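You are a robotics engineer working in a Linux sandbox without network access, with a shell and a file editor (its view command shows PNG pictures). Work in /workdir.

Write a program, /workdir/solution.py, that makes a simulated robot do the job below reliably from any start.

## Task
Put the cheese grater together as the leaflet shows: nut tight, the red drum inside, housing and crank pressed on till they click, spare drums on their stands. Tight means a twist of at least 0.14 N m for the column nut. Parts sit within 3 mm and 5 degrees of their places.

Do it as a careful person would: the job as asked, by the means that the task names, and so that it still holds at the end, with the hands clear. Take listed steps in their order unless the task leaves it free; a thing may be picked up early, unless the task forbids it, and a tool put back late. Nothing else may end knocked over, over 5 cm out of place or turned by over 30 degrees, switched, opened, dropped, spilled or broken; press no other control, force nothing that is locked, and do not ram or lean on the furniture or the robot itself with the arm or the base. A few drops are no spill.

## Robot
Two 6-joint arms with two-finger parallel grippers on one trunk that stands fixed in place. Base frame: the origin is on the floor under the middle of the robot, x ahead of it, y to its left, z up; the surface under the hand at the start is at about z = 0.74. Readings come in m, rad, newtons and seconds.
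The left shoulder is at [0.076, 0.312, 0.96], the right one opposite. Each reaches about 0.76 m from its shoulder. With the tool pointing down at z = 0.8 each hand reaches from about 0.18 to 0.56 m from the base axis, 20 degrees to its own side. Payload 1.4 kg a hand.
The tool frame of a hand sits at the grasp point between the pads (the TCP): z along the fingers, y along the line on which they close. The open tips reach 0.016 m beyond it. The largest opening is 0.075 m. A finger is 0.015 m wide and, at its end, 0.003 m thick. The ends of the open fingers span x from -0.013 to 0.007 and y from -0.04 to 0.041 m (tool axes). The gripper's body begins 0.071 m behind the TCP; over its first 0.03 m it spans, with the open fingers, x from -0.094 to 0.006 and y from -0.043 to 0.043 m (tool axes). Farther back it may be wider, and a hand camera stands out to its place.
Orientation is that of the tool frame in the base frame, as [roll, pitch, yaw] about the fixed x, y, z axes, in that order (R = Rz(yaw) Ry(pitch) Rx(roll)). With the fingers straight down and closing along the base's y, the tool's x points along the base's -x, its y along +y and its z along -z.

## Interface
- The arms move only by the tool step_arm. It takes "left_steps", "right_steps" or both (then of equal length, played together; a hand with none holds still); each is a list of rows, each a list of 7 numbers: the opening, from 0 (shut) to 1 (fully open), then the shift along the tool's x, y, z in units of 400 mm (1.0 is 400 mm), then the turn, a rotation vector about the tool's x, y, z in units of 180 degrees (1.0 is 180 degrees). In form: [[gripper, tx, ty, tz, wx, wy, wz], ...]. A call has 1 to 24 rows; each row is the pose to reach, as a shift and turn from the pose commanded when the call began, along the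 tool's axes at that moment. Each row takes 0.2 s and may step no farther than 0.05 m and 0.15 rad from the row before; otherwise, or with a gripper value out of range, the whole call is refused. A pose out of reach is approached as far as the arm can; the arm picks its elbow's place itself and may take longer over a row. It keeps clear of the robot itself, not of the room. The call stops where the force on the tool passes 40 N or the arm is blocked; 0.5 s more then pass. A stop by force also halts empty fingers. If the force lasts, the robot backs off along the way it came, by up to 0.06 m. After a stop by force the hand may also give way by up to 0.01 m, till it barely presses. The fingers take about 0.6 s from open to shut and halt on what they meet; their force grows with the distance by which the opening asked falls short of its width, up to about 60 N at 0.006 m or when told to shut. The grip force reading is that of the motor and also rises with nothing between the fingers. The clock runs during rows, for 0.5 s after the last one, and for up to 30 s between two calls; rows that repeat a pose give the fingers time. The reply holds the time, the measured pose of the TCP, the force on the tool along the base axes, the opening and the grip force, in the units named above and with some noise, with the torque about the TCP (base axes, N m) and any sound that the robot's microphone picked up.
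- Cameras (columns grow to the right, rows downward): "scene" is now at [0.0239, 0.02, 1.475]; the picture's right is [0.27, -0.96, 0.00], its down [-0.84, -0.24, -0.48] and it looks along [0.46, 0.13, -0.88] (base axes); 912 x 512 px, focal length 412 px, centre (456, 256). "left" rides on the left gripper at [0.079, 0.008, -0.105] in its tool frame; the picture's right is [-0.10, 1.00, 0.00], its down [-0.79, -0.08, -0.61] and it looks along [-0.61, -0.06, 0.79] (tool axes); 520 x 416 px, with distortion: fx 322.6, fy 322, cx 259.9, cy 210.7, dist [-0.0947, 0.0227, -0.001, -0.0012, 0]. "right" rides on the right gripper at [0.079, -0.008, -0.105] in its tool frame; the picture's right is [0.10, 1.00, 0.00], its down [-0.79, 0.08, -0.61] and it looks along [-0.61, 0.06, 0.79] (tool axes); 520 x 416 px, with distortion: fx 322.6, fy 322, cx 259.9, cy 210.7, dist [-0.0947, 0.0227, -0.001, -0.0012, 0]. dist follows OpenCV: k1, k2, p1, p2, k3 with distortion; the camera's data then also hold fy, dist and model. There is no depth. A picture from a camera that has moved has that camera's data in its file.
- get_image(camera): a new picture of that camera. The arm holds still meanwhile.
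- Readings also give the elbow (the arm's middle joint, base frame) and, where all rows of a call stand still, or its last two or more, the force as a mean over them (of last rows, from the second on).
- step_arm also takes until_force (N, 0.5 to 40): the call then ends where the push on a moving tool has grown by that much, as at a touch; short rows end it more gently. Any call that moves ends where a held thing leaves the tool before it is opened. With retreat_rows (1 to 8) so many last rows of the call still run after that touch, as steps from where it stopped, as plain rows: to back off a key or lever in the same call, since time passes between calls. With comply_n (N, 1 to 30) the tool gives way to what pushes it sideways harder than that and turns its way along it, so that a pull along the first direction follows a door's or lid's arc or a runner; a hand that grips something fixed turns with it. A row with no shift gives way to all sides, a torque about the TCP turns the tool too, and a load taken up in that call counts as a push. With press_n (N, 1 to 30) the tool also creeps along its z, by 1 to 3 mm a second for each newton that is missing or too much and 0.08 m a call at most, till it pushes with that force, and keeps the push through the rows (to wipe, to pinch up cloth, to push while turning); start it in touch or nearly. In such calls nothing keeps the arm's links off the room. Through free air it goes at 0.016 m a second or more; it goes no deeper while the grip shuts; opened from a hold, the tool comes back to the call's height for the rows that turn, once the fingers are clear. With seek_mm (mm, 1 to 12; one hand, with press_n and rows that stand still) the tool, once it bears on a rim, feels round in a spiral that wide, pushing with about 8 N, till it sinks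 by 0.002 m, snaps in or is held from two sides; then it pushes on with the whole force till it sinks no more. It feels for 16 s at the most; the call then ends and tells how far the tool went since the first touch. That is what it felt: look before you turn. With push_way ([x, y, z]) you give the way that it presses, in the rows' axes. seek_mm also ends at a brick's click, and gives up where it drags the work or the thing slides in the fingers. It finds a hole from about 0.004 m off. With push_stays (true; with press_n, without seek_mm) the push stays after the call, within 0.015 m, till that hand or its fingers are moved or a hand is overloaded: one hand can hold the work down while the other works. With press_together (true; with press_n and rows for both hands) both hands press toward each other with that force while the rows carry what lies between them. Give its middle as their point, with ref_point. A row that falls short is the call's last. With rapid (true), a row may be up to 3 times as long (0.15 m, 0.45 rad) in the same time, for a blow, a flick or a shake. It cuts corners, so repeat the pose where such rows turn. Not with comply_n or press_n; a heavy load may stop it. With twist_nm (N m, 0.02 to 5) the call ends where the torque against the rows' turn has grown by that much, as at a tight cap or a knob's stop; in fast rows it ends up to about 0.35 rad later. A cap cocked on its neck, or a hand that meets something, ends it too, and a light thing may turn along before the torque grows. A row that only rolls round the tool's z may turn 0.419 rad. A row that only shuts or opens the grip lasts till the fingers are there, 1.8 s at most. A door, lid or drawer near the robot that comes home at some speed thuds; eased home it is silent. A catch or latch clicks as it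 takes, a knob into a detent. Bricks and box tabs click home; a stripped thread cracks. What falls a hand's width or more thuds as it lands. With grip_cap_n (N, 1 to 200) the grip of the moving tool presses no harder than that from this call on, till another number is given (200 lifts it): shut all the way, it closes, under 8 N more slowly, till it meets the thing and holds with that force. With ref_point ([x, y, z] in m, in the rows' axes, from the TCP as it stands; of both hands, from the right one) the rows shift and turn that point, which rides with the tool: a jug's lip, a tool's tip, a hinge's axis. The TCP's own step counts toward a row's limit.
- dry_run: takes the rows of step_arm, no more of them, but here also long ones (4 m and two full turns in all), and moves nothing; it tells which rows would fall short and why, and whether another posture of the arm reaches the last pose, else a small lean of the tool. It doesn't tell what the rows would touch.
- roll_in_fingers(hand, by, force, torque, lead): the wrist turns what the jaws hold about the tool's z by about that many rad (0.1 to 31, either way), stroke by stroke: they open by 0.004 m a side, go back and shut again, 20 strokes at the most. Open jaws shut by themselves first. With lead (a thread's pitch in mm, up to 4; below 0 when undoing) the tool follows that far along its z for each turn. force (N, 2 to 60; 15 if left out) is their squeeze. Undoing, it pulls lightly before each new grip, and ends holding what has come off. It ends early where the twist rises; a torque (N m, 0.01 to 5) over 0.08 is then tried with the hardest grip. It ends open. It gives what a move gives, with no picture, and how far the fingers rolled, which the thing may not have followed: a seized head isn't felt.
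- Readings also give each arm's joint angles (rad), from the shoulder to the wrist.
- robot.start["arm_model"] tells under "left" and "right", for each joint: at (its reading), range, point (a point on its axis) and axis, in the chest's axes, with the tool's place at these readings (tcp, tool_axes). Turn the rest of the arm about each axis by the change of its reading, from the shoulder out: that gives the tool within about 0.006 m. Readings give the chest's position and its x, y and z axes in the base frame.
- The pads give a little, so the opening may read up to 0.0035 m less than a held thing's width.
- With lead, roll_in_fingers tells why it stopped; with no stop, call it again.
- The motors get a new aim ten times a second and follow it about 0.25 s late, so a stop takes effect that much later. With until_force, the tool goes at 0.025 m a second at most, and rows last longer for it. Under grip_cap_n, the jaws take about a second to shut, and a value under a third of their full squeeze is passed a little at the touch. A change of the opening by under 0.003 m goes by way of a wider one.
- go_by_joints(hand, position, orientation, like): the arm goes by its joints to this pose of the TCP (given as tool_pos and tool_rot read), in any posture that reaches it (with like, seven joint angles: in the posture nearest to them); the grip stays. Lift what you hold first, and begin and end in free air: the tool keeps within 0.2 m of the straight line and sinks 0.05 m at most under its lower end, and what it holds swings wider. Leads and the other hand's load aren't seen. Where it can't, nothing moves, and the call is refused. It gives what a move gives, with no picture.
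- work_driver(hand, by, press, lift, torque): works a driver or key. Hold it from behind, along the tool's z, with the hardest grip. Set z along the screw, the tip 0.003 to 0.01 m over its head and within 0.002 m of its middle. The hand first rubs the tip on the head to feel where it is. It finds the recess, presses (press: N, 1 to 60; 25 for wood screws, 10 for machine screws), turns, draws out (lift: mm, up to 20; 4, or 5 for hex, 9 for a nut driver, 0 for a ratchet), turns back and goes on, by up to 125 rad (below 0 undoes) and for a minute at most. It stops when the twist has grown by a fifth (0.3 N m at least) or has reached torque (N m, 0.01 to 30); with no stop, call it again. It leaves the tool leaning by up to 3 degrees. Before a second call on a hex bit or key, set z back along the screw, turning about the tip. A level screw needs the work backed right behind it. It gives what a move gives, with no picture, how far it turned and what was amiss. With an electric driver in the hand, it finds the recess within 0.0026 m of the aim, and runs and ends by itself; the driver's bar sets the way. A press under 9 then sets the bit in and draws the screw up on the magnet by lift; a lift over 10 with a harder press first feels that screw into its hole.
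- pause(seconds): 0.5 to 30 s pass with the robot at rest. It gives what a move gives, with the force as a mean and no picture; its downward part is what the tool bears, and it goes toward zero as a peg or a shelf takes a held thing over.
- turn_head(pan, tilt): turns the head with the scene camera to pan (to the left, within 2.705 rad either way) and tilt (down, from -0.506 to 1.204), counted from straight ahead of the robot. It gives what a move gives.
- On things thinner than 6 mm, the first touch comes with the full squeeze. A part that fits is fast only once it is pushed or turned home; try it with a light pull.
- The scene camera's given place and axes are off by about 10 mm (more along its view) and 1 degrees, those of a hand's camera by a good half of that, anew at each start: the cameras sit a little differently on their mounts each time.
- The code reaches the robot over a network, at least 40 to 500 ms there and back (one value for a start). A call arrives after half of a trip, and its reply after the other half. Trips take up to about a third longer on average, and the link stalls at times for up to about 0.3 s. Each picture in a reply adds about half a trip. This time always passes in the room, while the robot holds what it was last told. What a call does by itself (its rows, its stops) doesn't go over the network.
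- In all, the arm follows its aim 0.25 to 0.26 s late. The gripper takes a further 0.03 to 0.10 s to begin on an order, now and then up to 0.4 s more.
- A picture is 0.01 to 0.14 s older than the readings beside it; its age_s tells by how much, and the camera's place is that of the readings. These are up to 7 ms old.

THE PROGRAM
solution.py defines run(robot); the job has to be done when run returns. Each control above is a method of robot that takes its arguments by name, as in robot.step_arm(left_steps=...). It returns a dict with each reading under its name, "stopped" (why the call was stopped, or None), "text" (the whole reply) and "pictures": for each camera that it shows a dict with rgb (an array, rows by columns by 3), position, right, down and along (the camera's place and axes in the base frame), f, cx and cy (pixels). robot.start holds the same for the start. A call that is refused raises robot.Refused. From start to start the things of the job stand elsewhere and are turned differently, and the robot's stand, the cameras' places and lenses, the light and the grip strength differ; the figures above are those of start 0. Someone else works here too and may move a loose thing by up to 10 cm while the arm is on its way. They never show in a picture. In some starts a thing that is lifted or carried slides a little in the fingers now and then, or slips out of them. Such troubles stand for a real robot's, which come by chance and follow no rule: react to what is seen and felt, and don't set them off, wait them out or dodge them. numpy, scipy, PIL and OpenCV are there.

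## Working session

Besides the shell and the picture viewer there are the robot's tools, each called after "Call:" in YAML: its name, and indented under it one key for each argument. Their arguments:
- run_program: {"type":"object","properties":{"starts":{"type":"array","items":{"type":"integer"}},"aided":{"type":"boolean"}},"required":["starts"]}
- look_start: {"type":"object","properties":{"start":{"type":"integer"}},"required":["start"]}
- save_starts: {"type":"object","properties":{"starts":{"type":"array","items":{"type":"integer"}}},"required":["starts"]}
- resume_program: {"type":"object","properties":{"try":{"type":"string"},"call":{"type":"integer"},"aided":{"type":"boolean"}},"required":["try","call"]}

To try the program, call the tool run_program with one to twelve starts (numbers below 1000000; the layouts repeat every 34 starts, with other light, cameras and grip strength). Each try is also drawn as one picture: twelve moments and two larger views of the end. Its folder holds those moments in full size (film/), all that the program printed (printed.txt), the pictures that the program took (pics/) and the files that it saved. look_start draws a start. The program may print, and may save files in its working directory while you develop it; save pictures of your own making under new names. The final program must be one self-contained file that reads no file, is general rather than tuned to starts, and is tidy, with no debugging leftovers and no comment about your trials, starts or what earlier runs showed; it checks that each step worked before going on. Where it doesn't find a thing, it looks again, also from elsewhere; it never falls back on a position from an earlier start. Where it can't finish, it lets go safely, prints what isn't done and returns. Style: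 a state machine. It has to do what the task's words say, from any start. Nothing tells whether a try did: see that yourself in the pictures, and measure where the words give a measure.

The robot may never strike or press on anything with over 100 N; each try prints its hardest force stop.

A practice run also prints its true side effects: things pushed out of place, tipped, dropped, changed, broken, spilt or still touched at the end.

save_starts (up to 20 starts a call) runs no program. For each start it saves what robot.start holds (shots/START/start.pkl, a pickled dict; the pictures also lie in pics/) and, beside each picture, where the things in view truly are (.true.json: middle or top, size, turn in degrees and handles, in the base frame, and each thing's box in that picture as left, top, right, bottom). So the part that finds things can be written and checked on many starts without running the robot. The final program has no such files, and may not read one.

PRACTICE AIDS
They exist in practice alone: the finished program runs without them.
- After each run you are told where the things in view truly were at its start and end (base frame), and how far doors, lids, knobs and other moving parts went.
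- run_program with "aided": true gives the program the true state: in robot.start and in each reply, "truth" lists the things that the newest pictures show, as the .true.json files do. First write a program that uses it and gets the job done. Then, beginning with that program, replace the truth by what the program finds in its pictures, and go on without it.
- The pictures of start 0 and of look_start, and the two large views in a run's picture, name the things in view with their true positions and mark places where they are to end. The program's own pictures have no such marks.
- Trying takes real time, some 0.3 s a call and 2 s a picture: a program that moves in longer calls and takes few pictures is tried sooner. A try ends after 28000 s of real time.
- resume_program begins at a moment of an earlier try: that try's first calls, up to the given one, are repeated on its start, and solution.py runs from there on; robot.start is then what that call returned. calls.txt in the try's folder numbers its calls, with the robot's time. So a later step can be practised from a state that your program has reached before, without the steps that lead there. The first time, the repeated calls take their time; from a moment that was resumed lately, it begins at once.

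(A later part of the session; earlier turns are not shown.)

View /workdir/v/a.png

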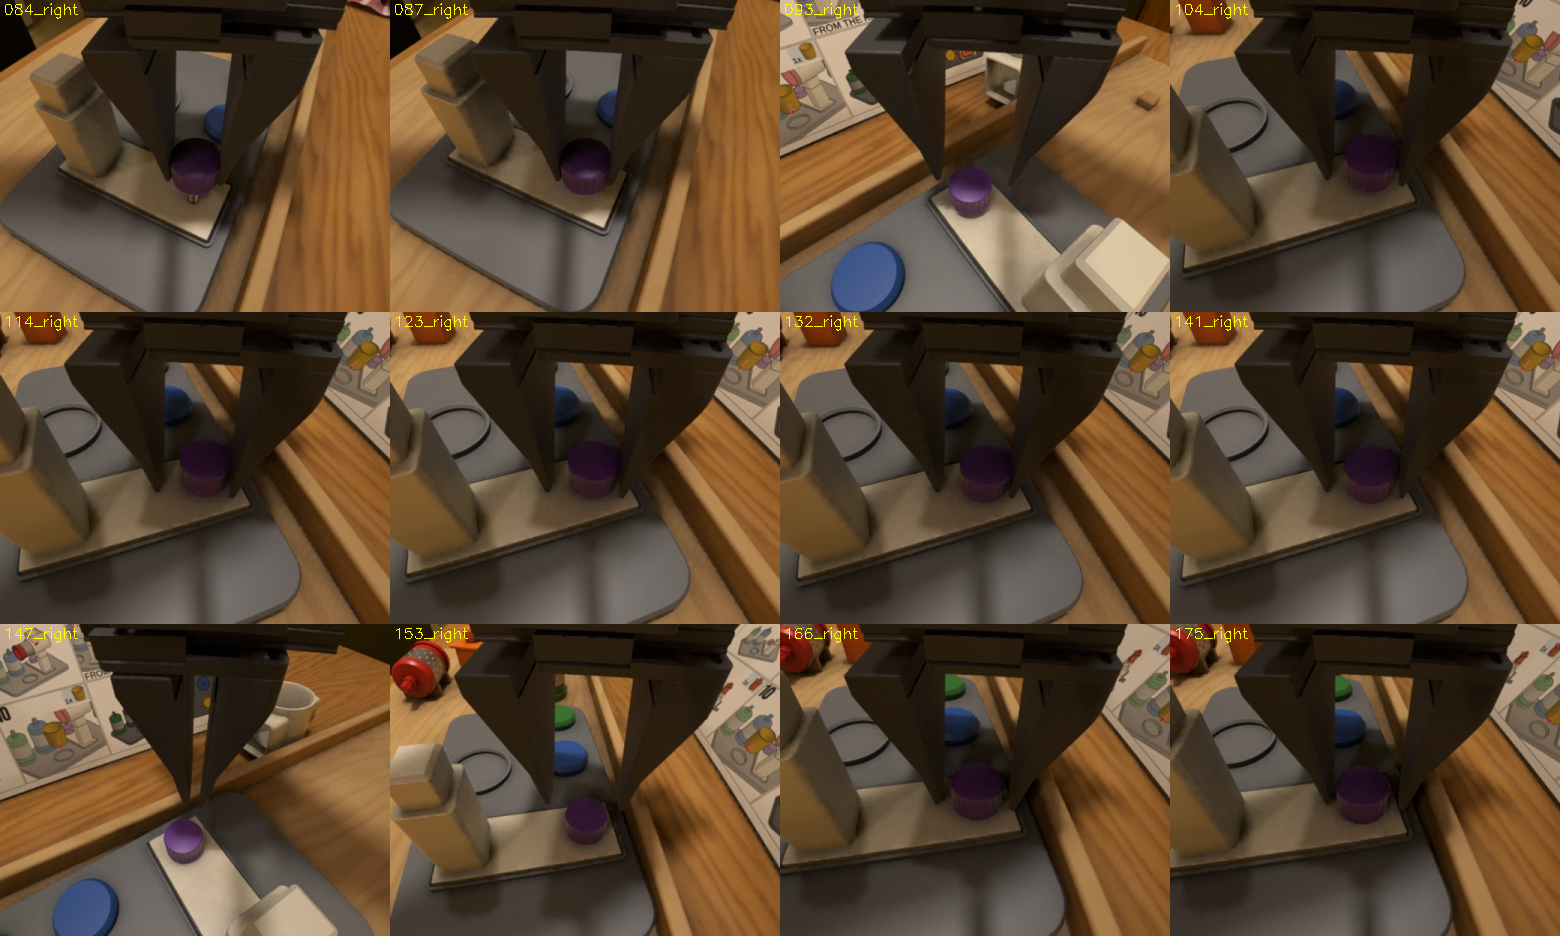

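```bash
cd /workdir && cmp solution.py dev/clean_045.py && cmp solution.py runs/045_start359/solution.py && echo same; ls runs | tail -n 3
```

```text
same
045_start357
045_start358
045_start359
```

Call:
run_program:
  starts: [360,361,362,363,364,365,366,367,368,369]

```text
start 360: the program ran to its end; ended at 723 s after 321 calls; force stops 0; side effects: none; picture: runs/046_start360/film.png
truly, at the start (base frame, m): grater column middle [0.426, -0.228, 0.795], turned -104.0 degrees; coarse drum middle [0.307, 0.182, 0.784], turned 81.0 degrees; fine drum middle [0.513, 0.165, 0.802], turned 136.0 degrees; medium drum middle [0.52, 0.291, 0.802], turned 96.0 degrees; feed chute middle [0.304, -0.057, 0.779], turned -157.0 degrees; food pusher middle [0.264, 0.385, 0.793], turned -52.0 degrees; catch cup middle [0.349, 0.332, 0.778], turned -74.0 degrees; column nut middle [0.453, -0.415, 0.761], turned 82.0 degrees; grater housing middle [0.258, -0.374, 0.801], turned 54.0 degrees; grater crank middle [0.299, -0.266, 0.763], turned 0.0 degrees; grater board middle [0.397, -0.038, 0.759], turned -90.0 degrees; grater base middle [0.452, -0.038, 0.768], turned -90.0 degrees
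truly, at the end (base frame, m): grater column middle [0.458, -0.093, 0.809], turned -90.0 degrees; coarse drum middle [0.417, -0.098, 0.883], turned 179.0 degrees; fine drum middle [0.497, 0.057, 0.816], turned 131.0 degrees; medium drum middle [0.495, -0.013, 0.816], turned 105.0 degrees; feed chute middle [0.417, -0.093, 0.946], turned 89.0 degrees; food pusher middle [0.417, -0.093, 0.955], turned -91.0 degrees; catch cup middle [0.416, -0.014, 0.792], turned 173.0 degrees; column nut middle [0.499, -0.094, 0.781], turned 105.0 degrees; grater housing middle [0.417, -0.096, 0.881], turned -91.0 degrees; grater crank middle [0.421, -0.163, 0.857], turned -4.0 degrees; green napkin middle [0.35, 0.633, 0.76], its own corners [[0.371, 0.618, 0.74], [0.333, 0.512, 0.741], [0.396, 0.593, 0.751], [0.332, 0.777, 0.741]], 18% lying open
The grater is assembled.

start 361: the program ran to its end; ended at 728 s after 317 calls; force stops 0; side effects: none; picture: runs/046_start361/film.png
truly, at the start (base frame, m): grater column middle [0.458, -0.283, 0.795], turned -90.0 degrees; coarse drum middle [0.307, 0.132, 0.784], turned 11.0 degrees; fine drum middle [0.507, 0.19, 0.802], turned -16.0 degrees; medium drum middle [0.274, 0.252, 0.802], turned -107.0 degrees; feed chute middle [0.287, -0.538, 0.775], turned 119.0 degrees; food pusher middle [0.293, -0.063, 0.793], turned -169.0 degrees; catch cup middle [0.459, 0.324, 0.778], turned -147.0 degrees; column nut middle [0.38, 0.118, 0.761], turned 133.0 degrees; grater housing middle [0.471, -0.504, 0.801], turned 105.0 degrees; grater crank middle [0.299, -0.316, 0.763], turned 0.0 degrees; green napkin middle [0.349, 0.583, 0.76], its own corners [[0.371, 0.568, 0.74], [0.333, 0.462, 0.741], [0.396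, 0.543, 0.751], [0.332, 0.727, 0.741]], 18% lying open; grater board middle [0.397, -0.088, 0.759], turned -90.0 degrees; grater base middle [0.452, -0.088, 0.768], turned -90.0 degrees; red striped towel middle [0.605, 0.532, 0.759], its own corners [[0.58, 0.619, 0.753], [0.514, 0.499, 0.741], [0.592, 0.423, 0.742], [0.778, 0.571, 0.742]], 31% lying open
truly, at the end (base frame, m): grater column middle [0.456, -0.143, 0.809], turned -90.0 degrees; coarse drum middle [0.415, -0.147, 0.883], turned 179.0 degrees; fine drum middle [0.496, 0.008, 0.816], turned -85.0 degrees; medium drum middle [0.495, -0.061, 0.816], turned -87.0 degrees; feed chute middle [0.415, -0.142, 0.946], turned -89.0 degrees; food pusher middle [0.415, -0.143, 0.955], turned -89.0 degrees; catch cup middle [0.415, -0.063, 0.792], turned 144.0 degrees; column nut middle [0.497, -0.143, 0.781], turned -62.0 degrees; grater housing middle [0.415, -0.145, 0.881], turned -90.0 degrees; grater crank middle [0.42, -0.211, 0.857], turned -4.0 degrees; green napkin middle [0.349, 0.583, 0.76], its own corners [[0.371, 0.568, 0.74], [0.333, 0.462, 0.741], [0.396, 0.543, 0.751], [0.332, 0.727, 0.741]], 18% lying open
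The grater is assembled.

start 362: the program ran to its end; ended at 779 s after 329 calls; force stops 0; side effects: none; picture: runs/046_start362/film.png
truly, at the start (base frame, m): grater column middle [0.458, -0.233, 0.795], turned -90.0 degrees; coarse drum middle [0.307, 0.182, 0.784], turned 54.0 degrees; fine drum middle [0.301, -0.072, 0.802], turned 52.0 degrees; medium drum middle [0.426, 0.254, 0.802], turned -81.0 degrees; feed chute middle [0.26, -0.345, 0.779], turned -76.0 degrees; food pusher middle [0.344, 0.356, 0.793], turned 144.0 degrees; catch cup middle [0.212, 0.244, 0.772], turned -78.0 degrees; column nut middle [0.271, 0.014, 0.761], turned 163.0 degrees; grater housing middle [0.464, -0.391, 0.801], turned -144.0 degrees; grater crank middle [0.299, -0.266, 0.763], turned 0.0 degrees; grater board middle [0.397, -0.038, 0.759], turned -90.0 degrees; grater base middle [0.452, -0.038, 0.768], turned -90.0 degrees
truly, at the end (base frame, m): grater column middle [0.457, -0.093, 0.809], turned -90.0 degrees; coarse drum middle [0.416, -0.097, 0.883], turned 179.0 degrees; fine drum middle [0.496, 0.058, 0.816], turned -83.0 degrees; medium drum middle [0.496, -0.013, 0.816], turned -88.0 degrees; feed chute middle [0.416, -0.092, 0.946], turned 89.0 degrees; food pusher middle [0.416, -0.092, 0.955], turned 89.0 degrees; catch cup middle [0.415, -0.015, 0.792], turned 104.0 degrees; grater housing middle [0.416, -0.096, 0.881], turned -91.0 degrees; grater crank middle [0.418, -0.161, 0.857], turned -6.0 degrees; green napkin middle [0.35, 0.633, 0.76], its own corners [[0.371, 0.618, 0.74], [0.333, 0.512, 0.741], [0.396, 0.593, 0.751], [0.332, 0.777, 0.741]], 18% lying open
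The grater is assembled.

start 363: the program ran to its end; ended at 716 s after 327 calls; force stops 0; side effects: none; picture: runs/046_start363/film.png
truly, at the start (base frame, m): grater column middle [0.408, -0.083, 0.795], turned -90.0 degrees; coarse drum middle [0.257, 0.332, 0.784], turned 12.0 degrees; fine drum middle [0.204, 0.462, 0.802], turned -101.0 degrees; medium drum middle [0.353, 0.378, 0.802], turned -118.0 degrees; feed chute middle [0.242, -0.331, 0.777], turned 57.0 degrees; food pusher middle [0.242, 0.241, 0.793], turned 98.0 degrees; catch cup middle [0.418, 0.534, 0.778], turned 45.0 degrees; column nut middle [0.24, 0.157, 0.761], turned 34.0 degrees; grater housing middle [0.397, -0.208, 0.801], turned -147.0 degrees; grater crank middle [0.249, -0.116, 0.763], turned 0.0 degrees; grater board middle [0.347, 0.112, 0.759], turned -90.0 degrees; grater base middle [0.402, 0.112, 0.768], turned -90.0 degrees
truly, at the end (base frame, m): grater column middle [0.408, 0.058, 0.809], turned -90.0 degrees; coarse drum middle [0.367, 0.053, 0.883], turned 180.0 degrees; fine drum middle [0.446, 0.209, 0.816], turned 168.0 degrees; medium drum middle [0.447, 0.139, 0.816], turned -152.0 degrees; feed chute middle [0.367, 0.058, 0.946], turned 91.0 degrees; food pusher middle [0.366, 0.057, 0.955], turned 91.0 degrees; catch cup middle [0.366, 0.137, 0.792], turned 10.0 degrees; column nut middle [0.449, 0.058, 0.781], turned -14.0 degrees; grater housing middle [0.367, 0.055, 0.881], turned -90.0 degrees; grater crank middle [0.37, -0.011, 0.856], turned -5.0 degrees; green napkin middle [0.3, 0.783, 0.76], its own corners [[0.321, 0.768, 0.74], [0.283, 0.662, 0.741], [0.346, 0.743, 0.751], [0.282, 0.927, 0.741]], 18% lying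 open
The grater is assembled.

start 364: the program ran to its end; ended at 951 s after 497 calls; force stops 0; side effects: none; picture: runs/046_start364/film.png
truly, at the start (base frame, m): grater column middle [0.381, 0.08, 0.795], turned -93.0 degrees; coarse drum middle [0.407, 0.232, 0.784], turned 82.0 degrees; fine drum middle [0.538, 0.21, 0.802], turned -173.0 degrees; medium drum middle [0.493, 0.387, 0.802], turned -4.0 degrees; feed chute middle [0.353, -0.321, 0.779], turned -112.0 degrees; food pusher middle [0.501, 0.524, 0.761], turned 5.0 degrees; catch cup middle [0.369, 0.475, 0.766], turned 52.0 degrees; column nut middle [0.435, 0.022, 0.761], turned 144.0 degrees; grater housing middle [0.565, -0.192, 0.801], turned -172.0 degrees; grater crank middle [0.399, -0.216, 0.763], turned 0.0 degrees; grater board middle [0.497, 0.012, 0.759], turned -90.0 degrees; grater base middle [0.552, 0.012, 0.768], turned -90.0 degrees
truly, at the end (base frame, m): grater column middle [0.558, -0.044, 0.809], turned -90.0 degrees; coarse drum middle [0.517, -0.048, 0.883], turned 179.0 degrees; fine drum middle [0.595, 0.108, 0.816], turned 159.0 degrees; medium drum middle [0.596, 0.038, 0.816], turned 26.0 degrees; feed chute middle [0.517, -0.044, 0.946], turned -90.0 degrees; food pusher middle [0.517, -0.044, 0.955], turned -90.0 degrees; catch cup middle [0.516, 0.036, 0.792], turned -31.0 degrees; column nut middle [0.598, -0.043, 0.781], turned -140.0 degrees; grater housing middle [0.517, -0.047, 0.881], turned -90.0 degrees; grater crank middle [0.52, -0.112, 0.857], turned -4.0 degrees
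The grater is assembled.

start 365: the program ran to its end; ended at 800 s after 358 calls; force stops 0; side effects: none; picture: runs/046_start365/film.png
truly, at the start (base frame, m): grater column middle [0.44, -0.313, 0.795], turned -172.0 degrees; coarse drum middle [0.357, 0.182, 0.784], turned 5.0 degrees; fine drum middle [0.314, 0.077, 0.802], turned -41.0 degrees; medium drum middle [0.57, 0.34, 0.802], turned -47.0 degrees; feed chute middle [0.371, -0.48, 0.777], turned 36.0 degrees; food pusher middle [0.362, 0.381, 0.793], turned 17.0 degrees; catch cup middle [0.5, 0.21, 0.778], turned 89.0 degrees; column nut middle [0.305, -0.326, 0.761], turned -160.0 degrees; grater housing middle [0.557, -0.32, 0.801], turned -136.0 degrees; grater crank middle [0.349, -0.266, 0.763], turned 0.0 degrees; green napkin middle [0.4, 0.633, 0.76], its own corners [[0.421, 0.618, 0.74], [0.383, 0.512, 0.741], [0.446, 0.593, 0.751], [0.382, 0.777, 0.741]], 18% lying open; grater board middle [0.447, -0.038, 0.759], turned -90.0 degrees; grater base middle [0.502, -0.038, 0.768], turned -90.0 degrees
truly, at the end (base frame, m): grater column middle [0.503, -0.095, 0.809], turned -91.0 degrees; coarse drum middle [0.462, -0.099, 0.883], turned 178.0 degrees; fine drum middle [0.544, 0.055, 0.816], turned -50.0 degrees; medium drum middle [0.543, -0.015, 0.816], turned 14.0 degrees; feed chute middle [0.462, -0.094, 0.946], turned 88.0 degrees; food pusher middle [0.462, -0.094, 0.955], turned 89.0 degrees; catch cup middle [0.463, -0.014, 0.792], turned 15.0 degrees; column nut middle [0.544, -0.096, 0.781], turned 171.0 degrees; grater housing middle [0.462, -0.097, 0.881], turned -91.0 degrees; grater crank middle [0.466, -0.163, 0.857], turned -4.0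 degrees
The grater is assembled.

start 366: the program ran to its end; ended at 743 s after 338 calls; force stops 0; side effects: none; picture: runs/046_start366/film.png
truly, at the start (base frame, m): grater column middle [0.508, -0.233, 0.795], turned -90.0 degrees; coarse drum middle [0.357, 0.182, 0.784], turned 74.0 degrees; fine drum middle [0.447, 0.324, 0.802], turned -163.0 degrees; medium drum middle [0.447, 0.223, 0.802], turned 19.0 degrees; feed chute middle [0.434, -0.398, 0.779], turned -166.0 degrees; food pusher middle [0.316, 0.288, 0.793], turned -59.0 degrees; catch cup middle [0.535, 0.355, 0.778], turned 69.0 degrees; column nut middle [0.35, -0.115, 0.761], turned 20.0 degrees; grater housing middle [0.532, -0.346, 0.801], turned -90.0 degrees; grater crank middle [0.349, -0.266, 0.763], turned 0.0 degrees; grater board middle [0.447, -0.038, 0.759], turned -90.0 degrees; green napkin middle [0.4, 0.633, 0.76], its own corners [[0.421, 0.618, 0.74], [0.383, 0.512, 0.741], [0.446, 0.593, 0.751], [0.382, 0.777, 0.741]], 18% lying open; grater base middle [0.502, -0.038, 0.768], turned -90.0 degrees
truly, at the end (base frame, m): grater column middle [0.505, -0.093, 0.809], turned -91.0 degrees; coarse drum middle [0.464, -0.098, 0.883], turned 179.0 degrees; fine drum middle [0.545, 0.056, 0.816], turned 176.0 degrees; medium drum middle [0.545, -0.013, 0.816], turned 24.0 degrees; feed chute middle [0.464, -0.093, 0.946], turned -91.0 degrees; food pusher middle [0.465, -0.092, 0.955], turned -91.0 degrees; catch cup middle [0.465, -0.014, 0.792], turned 55.0 degrees; column nut middle [0.546, -0.094, 0.781], turned 109.0 degrees; grater housing middle [0.464, -0.096, 0.881], turned -91.0 degrees; grater crank middle [0.465, -0.162,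 0.856], turned -5.0 degrees; green napkin middle [0.4, 0.633, 0.76], its own corners [[0.421, 0.618, 0.74], [0.383, 0.512, 0.741], [0.446, 0.593, 0.751], [0.382, 0.777, 0.741]], 18% lying open
The grater is assembled.

start 367: the program ran to its end; ended at 1132 s after 557 calls; force stops 0; side effects: none; picture: runs/046_start367/film.png
truly, at the start (base frame, m): grater column middle [0.558, -0.133, 0.795], turned -90.0 degrees; coarse drum middle [0.407, 0.282, 0.784], turned 41.0 degrees; fine drum middle [0.539, 0.25, 0.802], turned -85.0 degrees; medium drum middle [0.584, 0.447, 0.802], turned 156.0 degrees; feed chute middle [0.464, -0.362, 0.779], turned -36.0 degrees; food pusher middle [0.422, 0.159, 0.793], turned -31.0 degrees; catch cup middle [0.312, 0.242, 0.772], turned 53.0 degrees; column nut middle [0.41, 0.087, 0.761], turned 129.0 degrees; grater housing middle [0.478, -0.256, 0.801], turned 11.0 degrees; grater crank middle [0.399, -0.166, 0.763], turned 0.0 degrees; grater board middle [0.497, 0.062, 0.759], turned -90.0 degrees; green napkin middle [0.45, 0.733, 0.76], its own corners [[0.471, 0.718, 0.74], [0.433, 0.612, 0.741], [0.496, 0.693, 0.751], [0.432, 0.876, 0.741]], 18% lying open; grater base middle [0.552, 0.062, 0.768], turned -90.0 degrees
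truly, at the end (base frame, m): grater column middle [0.551, 0.005, 0.809], turned -92.0 degrees; coarse drum middle [0.51, 0.002, 0.883], turned 141.0 degrees; fine drum middle [0.593, 0.153, 0.816], turned -115.0 degrees; medium drum middle [0.592, 0.083, 0.816], turned -145.0 degrees; feed chute middle [0.51, 0.007, 0.946], turned -92.0 degrees; food pusher middle [0.51, 0.006, 0.955], turned -94.0 degrees; catch cup middle [0.512, 0.086, 0.792], turned 63.0 degrees; column nut middle [0.591, 0.003, 0.781], turned -83.0 degrees; grater housing middle [0.51, 0.004, 0.881], turned -92.0 degrees; grater crank middle [0.51, -0.062, 0.856], turned -9.0 degrees
Trouble: stopped in row 7 (left hand): the held thing left the tool; the commanded pose is now the measured one.
Trouble: stopped in row 4 (left hand): the held thing left the tool; the commanded pose is now the measured one.
The grater is assembled.

start 368: the program ran to its end; ended at 912 s after 364 calls; force stops 0; side effects: none; picture: runs/046_start368/film.png
truly, at the start (base frame, m): grater column middle [0.426, -0.326, 0.795], turned 166.0 degrees; coarse drum middle [0.357, 0.332, 0.784], turned 74.0 degrees; fine drum middle [0.29, 0.462, 0.802], turned 127.0 degrees; medium drum middle [0.559, 0.503, 0.802], turned -143.0 degrees; feed chute middle [0.4, -0.205, 0.779], turned 137.0 degrees; food pusher middle [0.449, 0.579, 0.781], turned -87.0 degrees; catch cup middle [0.345, 0.572, 0.766], turned -20.0 degrees; column nut middle [0.259, -0.074, 0.749], turned -8.0 degrees; grater housing middle [0.566, -0.238, 0.801], turned 46.0 degrees; grater crank middle [0.349, -0.116, 0.763], turned 0.0 degrees; grater board middle [0.447, 0.112, 0.759], turned -90.0 degrees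; grater base middle [0.502, 0.112, 0.768], turned -90.0 degrees; green napkin middle [0.4, 0.783, 0.76], its own corners [[0.421, 0.768, 0.74], [0.383, 0.662, 0.741], [0.446, 0.743, 0.751], [0.382, 0.927, 0.741]], 18% lying open
truly, at the end (base frame, m): grater column middle [0.507, 0.058, 0.809], turned -90.0 degrees; coarse drum middle [0.466, 0.053, 0.883], turned -180.0 degrees; fine drum middle [0.544, 0.209, 0.816], turned -82.0 degrees; medium drum middle [0.546, 0.137, 0.816], turned 125.0 degrees; feed chute middle [0.466, 0.058, 0.946], turned 89.0 degrees; food pusher middle [0.466, 0.057, 0.955], turned -91.0 degrees; catch cup middle [0.465, 0.136, 0.792], turned -108.0 degrees; column nut middle [0.548, 0.057, 0.781], turned -82.0 degrees; grater housing middle [0.466, 0.055, 0.881], turned -90.0 degrees; grater crank middle [0.463, -0.011, 0.856], turned -178.0 degrees
The grater is assembled.

start 369: the program ran to its end; ended at 1024 s after 434 calls; force stops 0; side effects: none; picture: runs/046_start369/film.png
truly, at the start (base frame, m): grater column middle [0.558, -0.183, 0.795], turned -90.0 degrees; coarse drum middle [0.407, 0.232, 0.784], turned 61.0 degrees; fine drum middle [0.412, 0.051, 0.802], turned 115.0 degrees; medium drum middle [0.524, 0.478, 0.79], turned -65.0 degrees; feed chute middle [0.503, -0.319, 0.779], turned -104.0 degrees; food pusher middle [0.393, 0.428, 0.793], turned 120.0 degrees; catch cup middle [0.598, 0.279, 0.778], turned -96.0 degrees; column nut middle [0.487, -0.397, 0.761], turned -167.0 degrees; grater housing middle [0.582, -0.296, 0.801], turned -90.0 degrees; grater crank middle [0.399, -0.216, 0.763], turned 0.0 degrees; green napkin middle [0.45, 0.683, 0.76], its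 own corners [[0.471, 0.668, 0.74], [0.433, 0.562, 0.741], [0.496, 0.643, 0.751], [0.432, 0.826, 0.741]], 18% lying open
truly, at the end (base frame, m): grater column middle [0.557, -0.043, 0.809], turned -90.0 degrees; coarse drum middle [0.515, -0.047, 0.883], turned 179.0 degrees; fine drum middle [0.596, 0.108, 0.816], turned 139.0 degrees; medium drum middle [0.595, 0.039, 0.816], turned 3.0 degrees; feed chute middle [0.516, -0.043, 0.946], turned -91.0 degrees; food pusher middle [0.516, -0.043, 0.955], turned 88.0 degrees; catch cup middle [0.515, 0.036, 0.792], turned -111.0 degrees; column nut middle [0.598, -0.043, 0.781], turned -44.0 degrees; grater housing middle [0.516, -0.046, 0.881], turned -91.0 degrees; grater crank middle [0.518, -0.111, 0.857], turned -6.0 degrees
The grater is assembled.
```

```bash
cd /workdir; ls runs/046_start362/pics | grep png | tr '\n' ' '; echo; ls runs/046_start367/pics | grep png | tr '\n' ' '; cat dev/mont.py; ls runs/046_start362/film
```

```text
000_left.png 000_right.png 000_scene.png 006_scene.png 010_left.png 013_left.png 015_left.png 018_left.png 022_right.png 024_right.png 027_right.png 029_right.png 030_scene.png 032_right.png 035_right.png 040_right.png 042_right.png 047_right.png 053_right.png 054_scene.png 058_left.png 062_right.png 067_right.png 071_right.png 074_right.png 080_right.png 088_right.png 095_right.png 104_right.png 113_right.png 122_right.png 130_right.png 139_right.png 148_right.png 160_right.png 161_scene.png 163_right.png 167_left.png 172_left.png 175_left.png 179_left.png 183_left.png 184_scene.png 186_left.png 188_left.png 192_left.png 194_left.png 199_left.png 203_left.png 204_scene.png 207_right.png 209_right.png 213_right.png 216_right.png 219_right.png 230_right.png 231_scene.png 234_left.png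 236_left.png 240_left.png 242_left.png 244_left.png 255_left.png 259_left.png 260_scene.png 263_right.png 265_right.png 267_right.png 269_right.png 273_right.png 276_right.png 278_left.png 283_right.png 292_right.png 293_scene.png 296_right.png 298_right.png 302_right.png 305_right.png 307_right.png 308_scene.png 312_right.png 313_scene.png 316_left.png 318_left.png 322_left.png 324_left.png 327_left.png 337_left.png 338_scene.png 340_left.png 343_right.png 348_right.png 351_right.png 355_right.png 361_right.png 365_scene.png 
000_left.png 000_right.png 000_scene.png 006_scene.png 010_left.png 013_left.png 015_left.png 018_left.png 024_right.png 027_right.png 029_right.png 032_right.png 033_scene.png 038_scene.png 041_right.png 044_right.png 048_right.png 051_right.png 055_right.png 061_right.png 062_scene.png 067_left.png 071_right.png 076_right.png 078_right.png 083_right.png 092_right.png 093_scene.png 095_left.png 106_right.png 129_right.png 149_right.png 168_right.png 188_right.png 207_right.png 226_right.png 244_right.png 263_right.png 281_right.png 300_right.png 318_right.png 336_right.png 347_right.png 358_right.png 359_scene.png 362_left.png 364_left.png 370_left.png 372_left.png 374_left.png 378_left.png 379_scene.png 381_left.png 383_left.png 388_left.png 390_left.png 392_left.png 396_left.png 399_left.png 400_scene.png 403_right.png 405_right.png 409_right.png 411_right.png 417_right.png 420_right.png 424_right.png 426_right.png 430_right.png 438_right.png 439_scene.png 442_left.png 444_left.png 448_left.png 456_scene.png 458_left.png 460_left.png 462_left.png 472_scene.png 474_left.png 476_left.png 478_left.png 482_left.png 484_left.png 486_left.png 496_left.png 501_left.png 502_scene.png 506_right.png 508_right.png 510_right.png 512_right.png 518_right.png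 520_right.png 522_left.png 527_right.png 537_right.png 538_scene.png 541_right.png 543_right.png 547_right.png 549_right.png 553_right.png 557_right.png 558_scene.png 559_scene.png 562_left.png 564_left.png 568_left.png 570_left.png 572_left.png 581_left.png 582_scene.png 584_left.png 586_left.png 590_left.png 592_left.png 595_left.png 600_left.png 603_scene.png import sys,cv2,numpy as np,os
# usage: mont.py out cols scale files...
out,cols,sc=sys.argv[1],int(sys.argv[2]),float(sys.argv[3])
ims=[]
for f in sys.argv[4:]:
    im=cv2.imread(f)
    if 'scene' not in f and 'film' not in f and not os.environ.get('NOROT'): im=im[::-1,::-1].copy()
    im=cv2.resize(im,None,fx=sc,fy=sc,interpolation=cv2.INTER_CUBIC if sc>1 else cv2.INTER_AREA)
    cv2.putText(im,os.path.basename(f)[:-4],(3,14),0,0.5,(0,255,255),1); ims.append(im)
h=max(i.shape[0] for i in ims);w=max(i.shape[1] for i in ims)
ims=[np.pad(i,((0,h-i.shape[0]),(0,w-i.shape[1]),(0,0))) for i in ims]
while len(ims)%cols: ims.append(ims[0]*0)
cv2.imwrite(out,np.vstack([np.hstack(ims[i:i+cols]) for i in range(0,len(ims),cols)]))
00_0s.png
01_51s.png
02_99s.png
03_125s.png
04_180s.png
05_231s.png
06_328s.png
07_400s.png
08_523s.png
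09_630s.png
10_758s.png
11_779s.png
```

View /workdir/runs/046_start367/film.png

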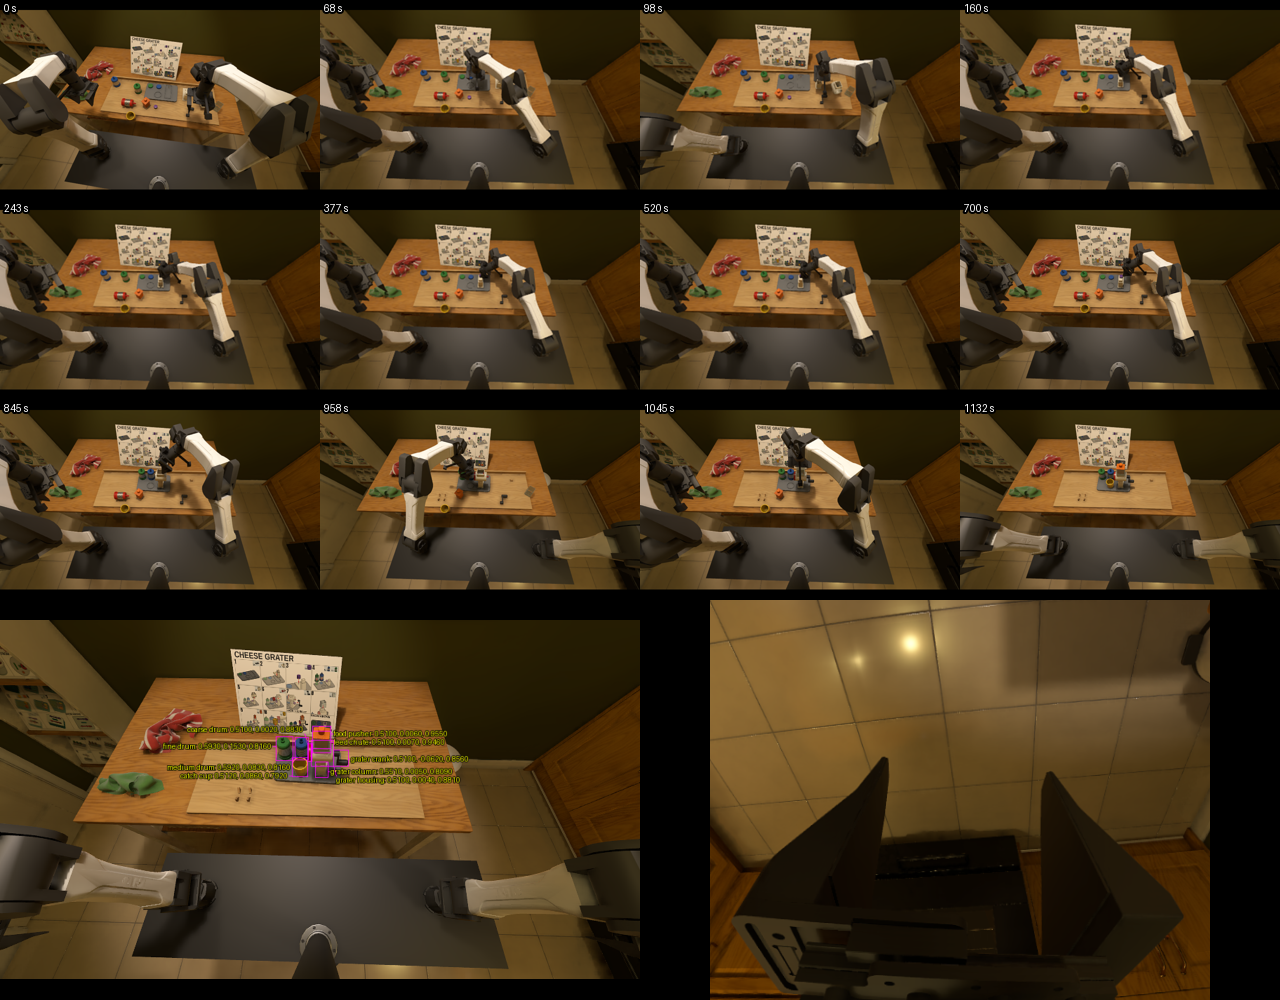

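```bash
cd /workdir && A=runs/046_start362/pics; B=runs/046_start367/pics; python3 dev/mont.py v/a.png 4 0.75 $A/088_right.png $A/160_right.png $A/216_right.png $A/265_right.png $B/444_left.png $B/448_left.png $B/458_left.png $B/462_left.png $B/474_left.png $B/478_left.png $B/486_left.png $B/501_left.png; ls runs/045_start355/pics | grep png | tr '\n' ' '
```

```text
000_left.png 000_right.png 000_scene.png 006_scene.png 010_left.png 013_left.png 015_left.png 018_left.png 022_right.png 025_right.png 027_right.png 030_right.png 031_scene.png 033_right.png 036_right.png 040_right.png 043_right.png 045_right.png 051_right.png 052_scene.png 054_right.png 057_right.png 061_right.png 064_right.png 066_right.png 077_right.png 089_right.png 098_right.png 107_right.png 116_right.png 125_right.png 133_right.png 143_right.png 155_right.png 156_scene.png 159_left.png 161_left.png 165_left.png 169_left.png 171_left.png 175_left.png 176_scene.png 178_left.png 180_left.png 186_left.png 195_scene.png 197_left.png 199_left.png 201_left.png 207_left.png 209_left.png 216_left.png 218_left.png 225_left.png 227_left.png 229_left.png 233_left.png 234_scene.png 237_right.png 239_right.png 244_right.png 246_right.png 253_right.png 255_right.png 259_right.png 263_right.png 267_right.png 275_right.png 276_scene.png 279_left.png 281_left.png 285_left.png 287_left.png 290_left.png 300_left.png 304_left.png 305_scene.png 308_right.png 310_right.png 312_right.png 314_right.png 318_right.png 320_right.png 323_left.png 328_right.png 337_right.png 338_scene.png 341_right.png 343_right.png 349_right.png 352_right.png 353_scene.png 356_right.png 360_right.png 361_scene.png 364_left.png 366_left.png 370_left.png 372_left.png 375_left.png 383_left.png 384_scene.png 386_right.png 392_left.png 393_scene.png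 395_right.png 400_left.png 405_left.png 410_left.png 411_scene.png 413_right.png 418_left.png 427_left.png 428_scene.png 431_left.png 433_left.png 438_left.png 440_left.png 441_scene.png 444_left.png 445_scene.png 450_left.png 453_scene.png 
```

View /workdir/v/a.png

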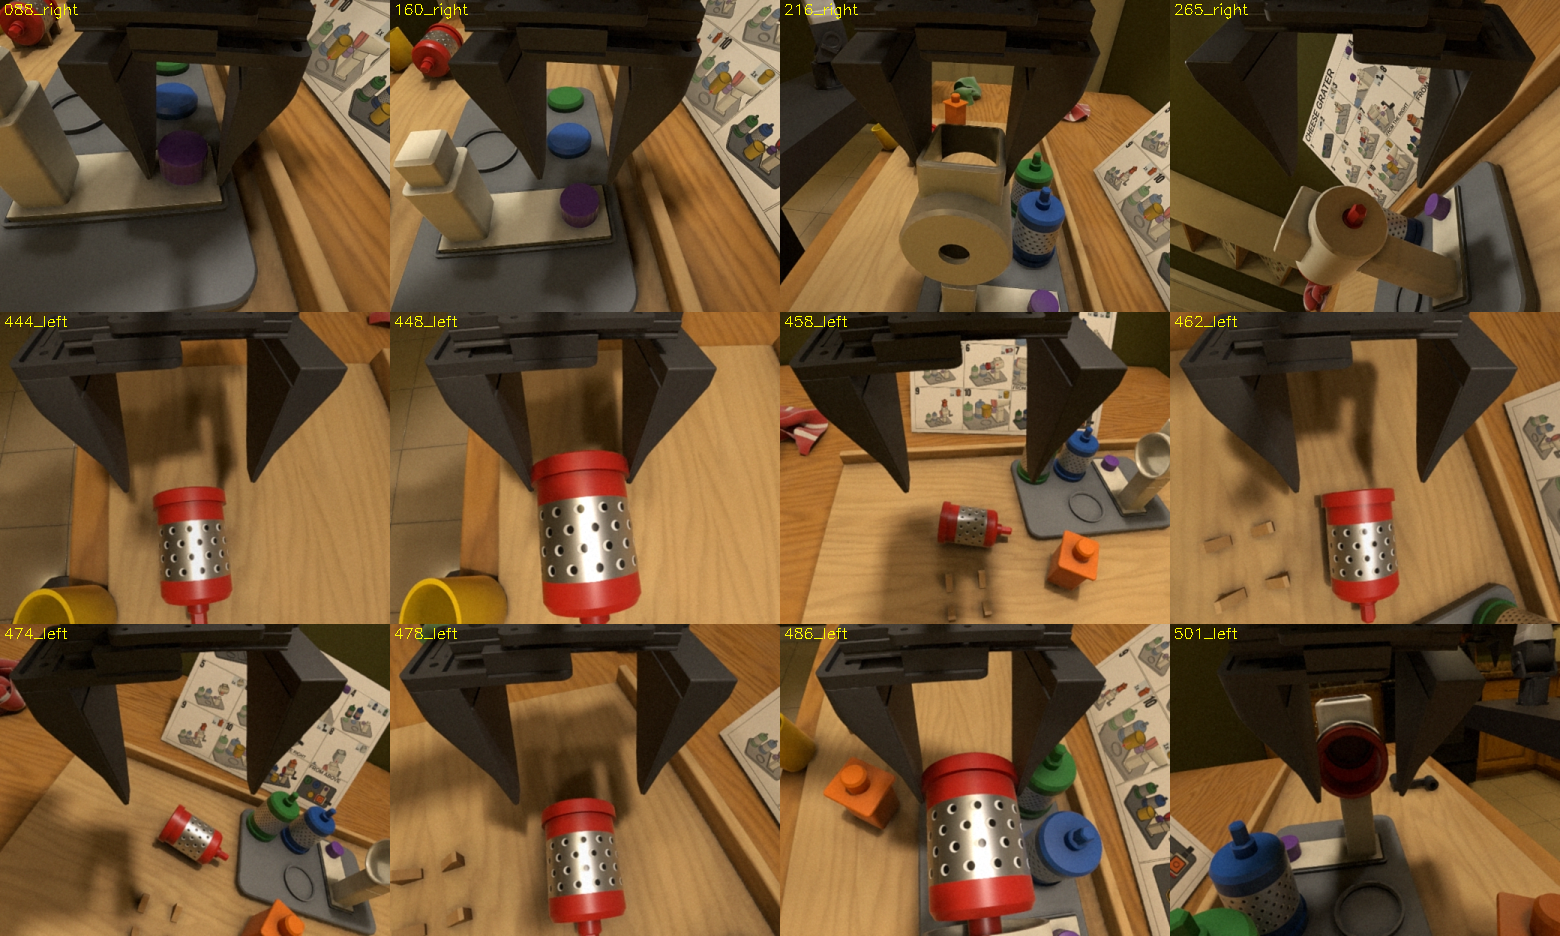

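```bash
cd /workdir && A=runs/045_start355/pics; python3 dev/mont.py v/a.png 4 0.75 $A/180_left.png $A/186_left.png $A/197_left.png $A/201_left.png $A/209_left.png $A/216_left.png $A/233_left.png $A/383_left.png $A/400_left.png $A/410_left.png $A/418_left.png $A/427_left.png
```

```text
(no output)
```

View /workdir/v/a.png

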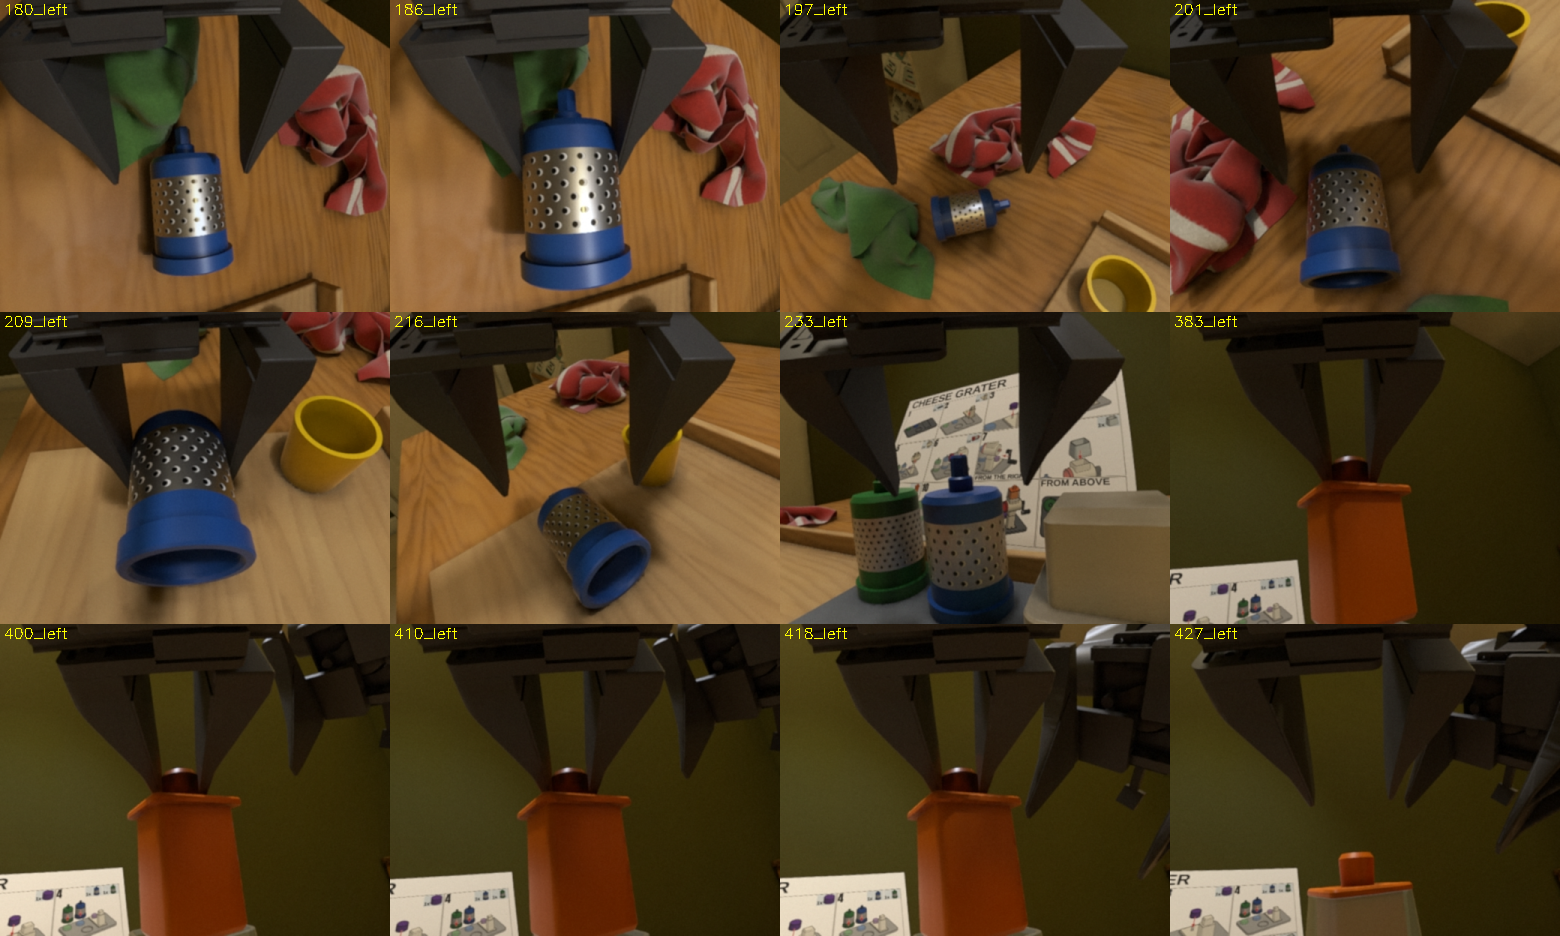

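Call:
run_program:
  starts: [370,371,372,373]

```text
start 370: the program ran to its end; ended at 788 s after 322 calls; force stops 0; side effects: none; picture: runs/047_start370/film.png
truly, at the start (base frame, m): grater column middle [0.473, -0.133, 0.795], turned -122.0 degrees; coarse drum middle [0.307, 0.332, 0.784], turned 3.0 degrees; fine drum middle [0.457, 0.314, 0.802], turned 22.0 degrees; medium drum middle [0.275, 0.452, 0.802], turned -83.0 degrees; feed chute middle [0.287, -0.338, 0.775], turned -175.0 degrees; food pusher middle [0.425, 0.621, 0.761], turned -166.0 degrees; catch cup middle [0.46, 0.475, 0.778], turned 97.0 degrees; column nut middle [0.239, -0.229, 0.761], turned 153.0 degrees; grater housing middle [0.426, -0.244, 0.801], turned 5.0 degrees; grater crank middle [0.299, -0.116, 0.763], turned 0.0 degrees; grater board middle [0.397, 0.112, 0.759], turned -90.0 degrees; grater base middle [0.452, 0.112, 0.768], turned -90.0 degrees; green napkin middle [0.35, 0.783, 0.76], its own corners [[0.371, 0.768, 0.74], [0.333, 0.662, 0.741], [0.396, 0.743, 0.751], [0.332, 0.927, 0.741]], 18% lying open
truly, at the end (base frame, m): grater column middle [0.457, 0.058, 0.809], turned -90.0 degrees; coarse drum middle [0.416, 0.054, 0.883], turned 180.0 degrees; fine drum middle [0.496, 0.209, 0.816], turned -1.0 degrees; medium drum middle [0.496, 0.139, 0.816], turned -143.0 degrees; feed chute middle [0.416, 0.058, 0.946], turned -90.0 degrees; food pusher middle [0.417, 0.058, 0.955], turned 90.0 degrees; catch cup middle [0.416, 0.137, 0.792], turned 2.0 degrees; column nut middle [0.499, 0.058, 0.781], turned -98.0 degrees; grater housing middle [0.416, 0.055, 0.881], turned -90.0 degrees; grater crank middle [0.416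, -0.01, 0.856], turned -24.0 degrees; green napkin middle [0.354, 0.782, 0.758], its own corners [[0.372, 0.769, 0.74], [0.36, 0.665, 0.741], [0.405, 0.749, 0.741], [0.331, 0.926, 0.741]], 18% lying open
The grater is assembled.

start 371: the program ran to its end; ended at 855 s after 364 calls; force stops 0; side effects: none; picture: runs/047_start371/film.png
truly, at the start (base frame, m): grater column middle [0.458, -0.133, 0.795], turned -90.0 degrees; coarse drum middle [0.307, 0.282, 0.784], turned 54.0 degrees; fine drum middle [0.323, 0.005, 0.802], turned 94.0 degrees; medium drum middle [0.32, 0.597, 0.767], turned 176.0 degrees; feed chute middle [0.304, -0.352, 0.779], turned 122.0 degrees; food pusher middle [0.517, 0.551, 0.764], turned -151.0 degrees; catch cup middle [0.518, 0.367, 0.778], turned 31.0 degrees; column nut middle [0.243, -0.238, 0.761], turned 0.0 degrees; grater housing middle [0.497, -0.285, 0.801], turned -173.0 degrees; grater crank middle [0.299, -0.166, 0.763], turned 0.0 degrees; green napkin middle [0.35, 0.733, 0.76], its own corners [[0.371, 0.718, 0.74], [0.333, 0.612, 0.741], [0.396, 0.693, 0.751], [0.332, 0.877, 0.741]], 18% lying open; grater board middle [0.397, 0.062, 0.759], turned -90.0 degrees; grater base middle [0.452, 0.062, 0.768], turned -90.0 degrees
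truly, at the end (base frame, m): grater column middle [0.459, 0.007, 0.809], turned -90.0 degrees; coarse drum middle [0.418, 0.003, 0.883], turned 179.0 degrees; fine drum middle [0.497, 0.159, 0.816], turned 62.0 degrees; medium drum middle [0.498, 0.088, 0.816], turned 114.0 degrees; feed chute middle [0.418, 0.008, 0.946], turned -90.0 degrees; food pusher middle [0.418, 0.008, 0.955], turned -90.0 degrees; catch cup middle [0.417, 0.087, 0.792], turned -33.0 degrees; column nut middle [0.5, 0.007, 0.781], turned 26.0 degrees; grater housing middle [0.418, 0.004, 0.881], turned -90.0 degrees; grater crank middle [0.426, -0.061, 0.858], turned -2.0 degrees; green napkin middle [0.35, 0.733, 0.76], its own corners [[0.371, 0.718, 0.74], [0.333, 0.612, 0.741], [0.396, 0.693, 0.751], [0.332, 0.877, 0.741]], 18% lying open
The grater is assembled.

start 372: the program ran to its end; ended at 977 s after 495 calls; force stops 0; side effects: none; picture: runs/047_start372/film.png
truly, at the start (base frame, m): grater column middle [0.4, 0.018, 0.795], turned -16.0 degrees; coarse drum middle [0.407, 0.232, 0.784], turned 79.0 degrees; fine drum middle [0.481, 0.248, 0.802], turned -93.0 degrees; medium drum middle [0.62, 0.308, 0.802], turned 125.0 degrees; feed chute middle [0.432, -0.297, 0.779], turned 151.0 degrees; food pusher middle [0.416, 0.349, 0.793], turned -123.0 degrees; catch cup middle [0.451, 0.435, 0.778], turned -36.0 degrees; column nut middle [0.528, -0.162, 0.761], turned -56.0 degrees; grater housing middle [0.533, -0.38, 0.801], turned -12.0 degrees; grater crank middle [0.399, -0.216, 0.763], turned 0.0 degrees; grater board middle [0.497, 0.012, 0.759], turned -90.0 degrees; green napkin middle [0.45, 0.683, 0.76], its own corners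 [[0.471, 0.668, 0.74], [0.433, 0.562, 0.741], [0.496, 0.643, 0.751], [0.432, 0.826, 0.741]], 18% lying open; grater base middle [0.552, 0.012, 0.768], turned -90.0 degrees
truly, at the end (base frame, m): grater column middle [0.557, -0.043, 0.809], turned -90.0 degrees; coarse drum middle [0.516, -0.047, 0.883], turned 179.0 degrees; fine drum middle [0.594, 0.108, 0.816], turned -114.0 degrees; medium drum middle [0.596, 0.039, 0.816], turned -152.0 degrees; feed chute middle [0.516, -0.043, 0.946], turned 89.0 degrees; food pusher middle [0.516, -0.043, 0.955], turned -91.0 degrees; catch cup middle [0.515, 0.036, 0.792], turned -85.0 degrees; column nut middle [0.598, -0.043, 0.781], turned -160.0 degrees; grater housing middle [0.516, -0.046, 0.881], turned -91.0 degrees; grater crank middle [0.518, -0.111, 0.857], turned -4.0 degrees
The grater is assembled.

start 373: the program ran to its end; ended at 812 s after 352 calls; force stops 0; side effects: none; picture: runs/047_start373/film.png
truly, at the start (base frame, m): grater column middle [0.441, -0.069, 0.795], turned 73.0 degrees; coarse drum middle [0.307, 0.332, 0.784], turned 4.0 degrees; fine drum middle [0.276, 0.218, 0.802], turned 170.0 degrees; medium drum middle [0.507, 0.431, 0.802], turned 77.0 degrees; feed chute middle [0.293, -0.34, 0.774], turned -167.0 degrees; catch cup middle [0.416, 0.397, 0.778], turned 130.0 degrees; column nut middle [0.457, -0.261, 0.761], turned -4.0 degrees; grater housing middle [0.448, -0.183, 0.801], turned 11.0 degrees; grater crank middle [0.299, -0.116, 0.763], turned 0.0 degrees; grater board middle [0.397, 0.112, 0.759], turned -90.0 degrees; grater base middle [0.452, 0.112, 0.768], turned -90.0 degrees
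truly, at the end (base frame, m): grater column middle [0.458, 0.057, 0.809], turned -90.0 degrees; coarse drum middle [0.417, 0.053, 0.883], turned 180.0 degrees; fine drum middle [0.496, 0.208, 0.816], turned 147.0 degrees; medium drum middle [0.497, 0.137, 0.816], turned 46.0 degrees; feed chute middle [0.417, 0.057, 0.946], turned -90.0 degrees; food pusher middle [0.418, 0.057, 0.955], turned 90.0 degrees; catch cup middle [0.417, 0.136, 0.792], turned 67.0 degrees; column nut middle [0.499, 0.057, 0.781], turned 107.0 degrees; grater housing middle [0.417, 0.054, 0.881], turned -90.0 degrees; grater crank middle [0.41, -0.011, 0.857], turned -178.0 degrees
The grater is assembled.
```

```bash
cd /workdir && cmp solution.py dev/clean_045.py && cmp solution.py runs/047_start373/solution.py && echo same; ls runs | tail -n 3
```

```text
same
047_start371
047_start372
047_start373
```

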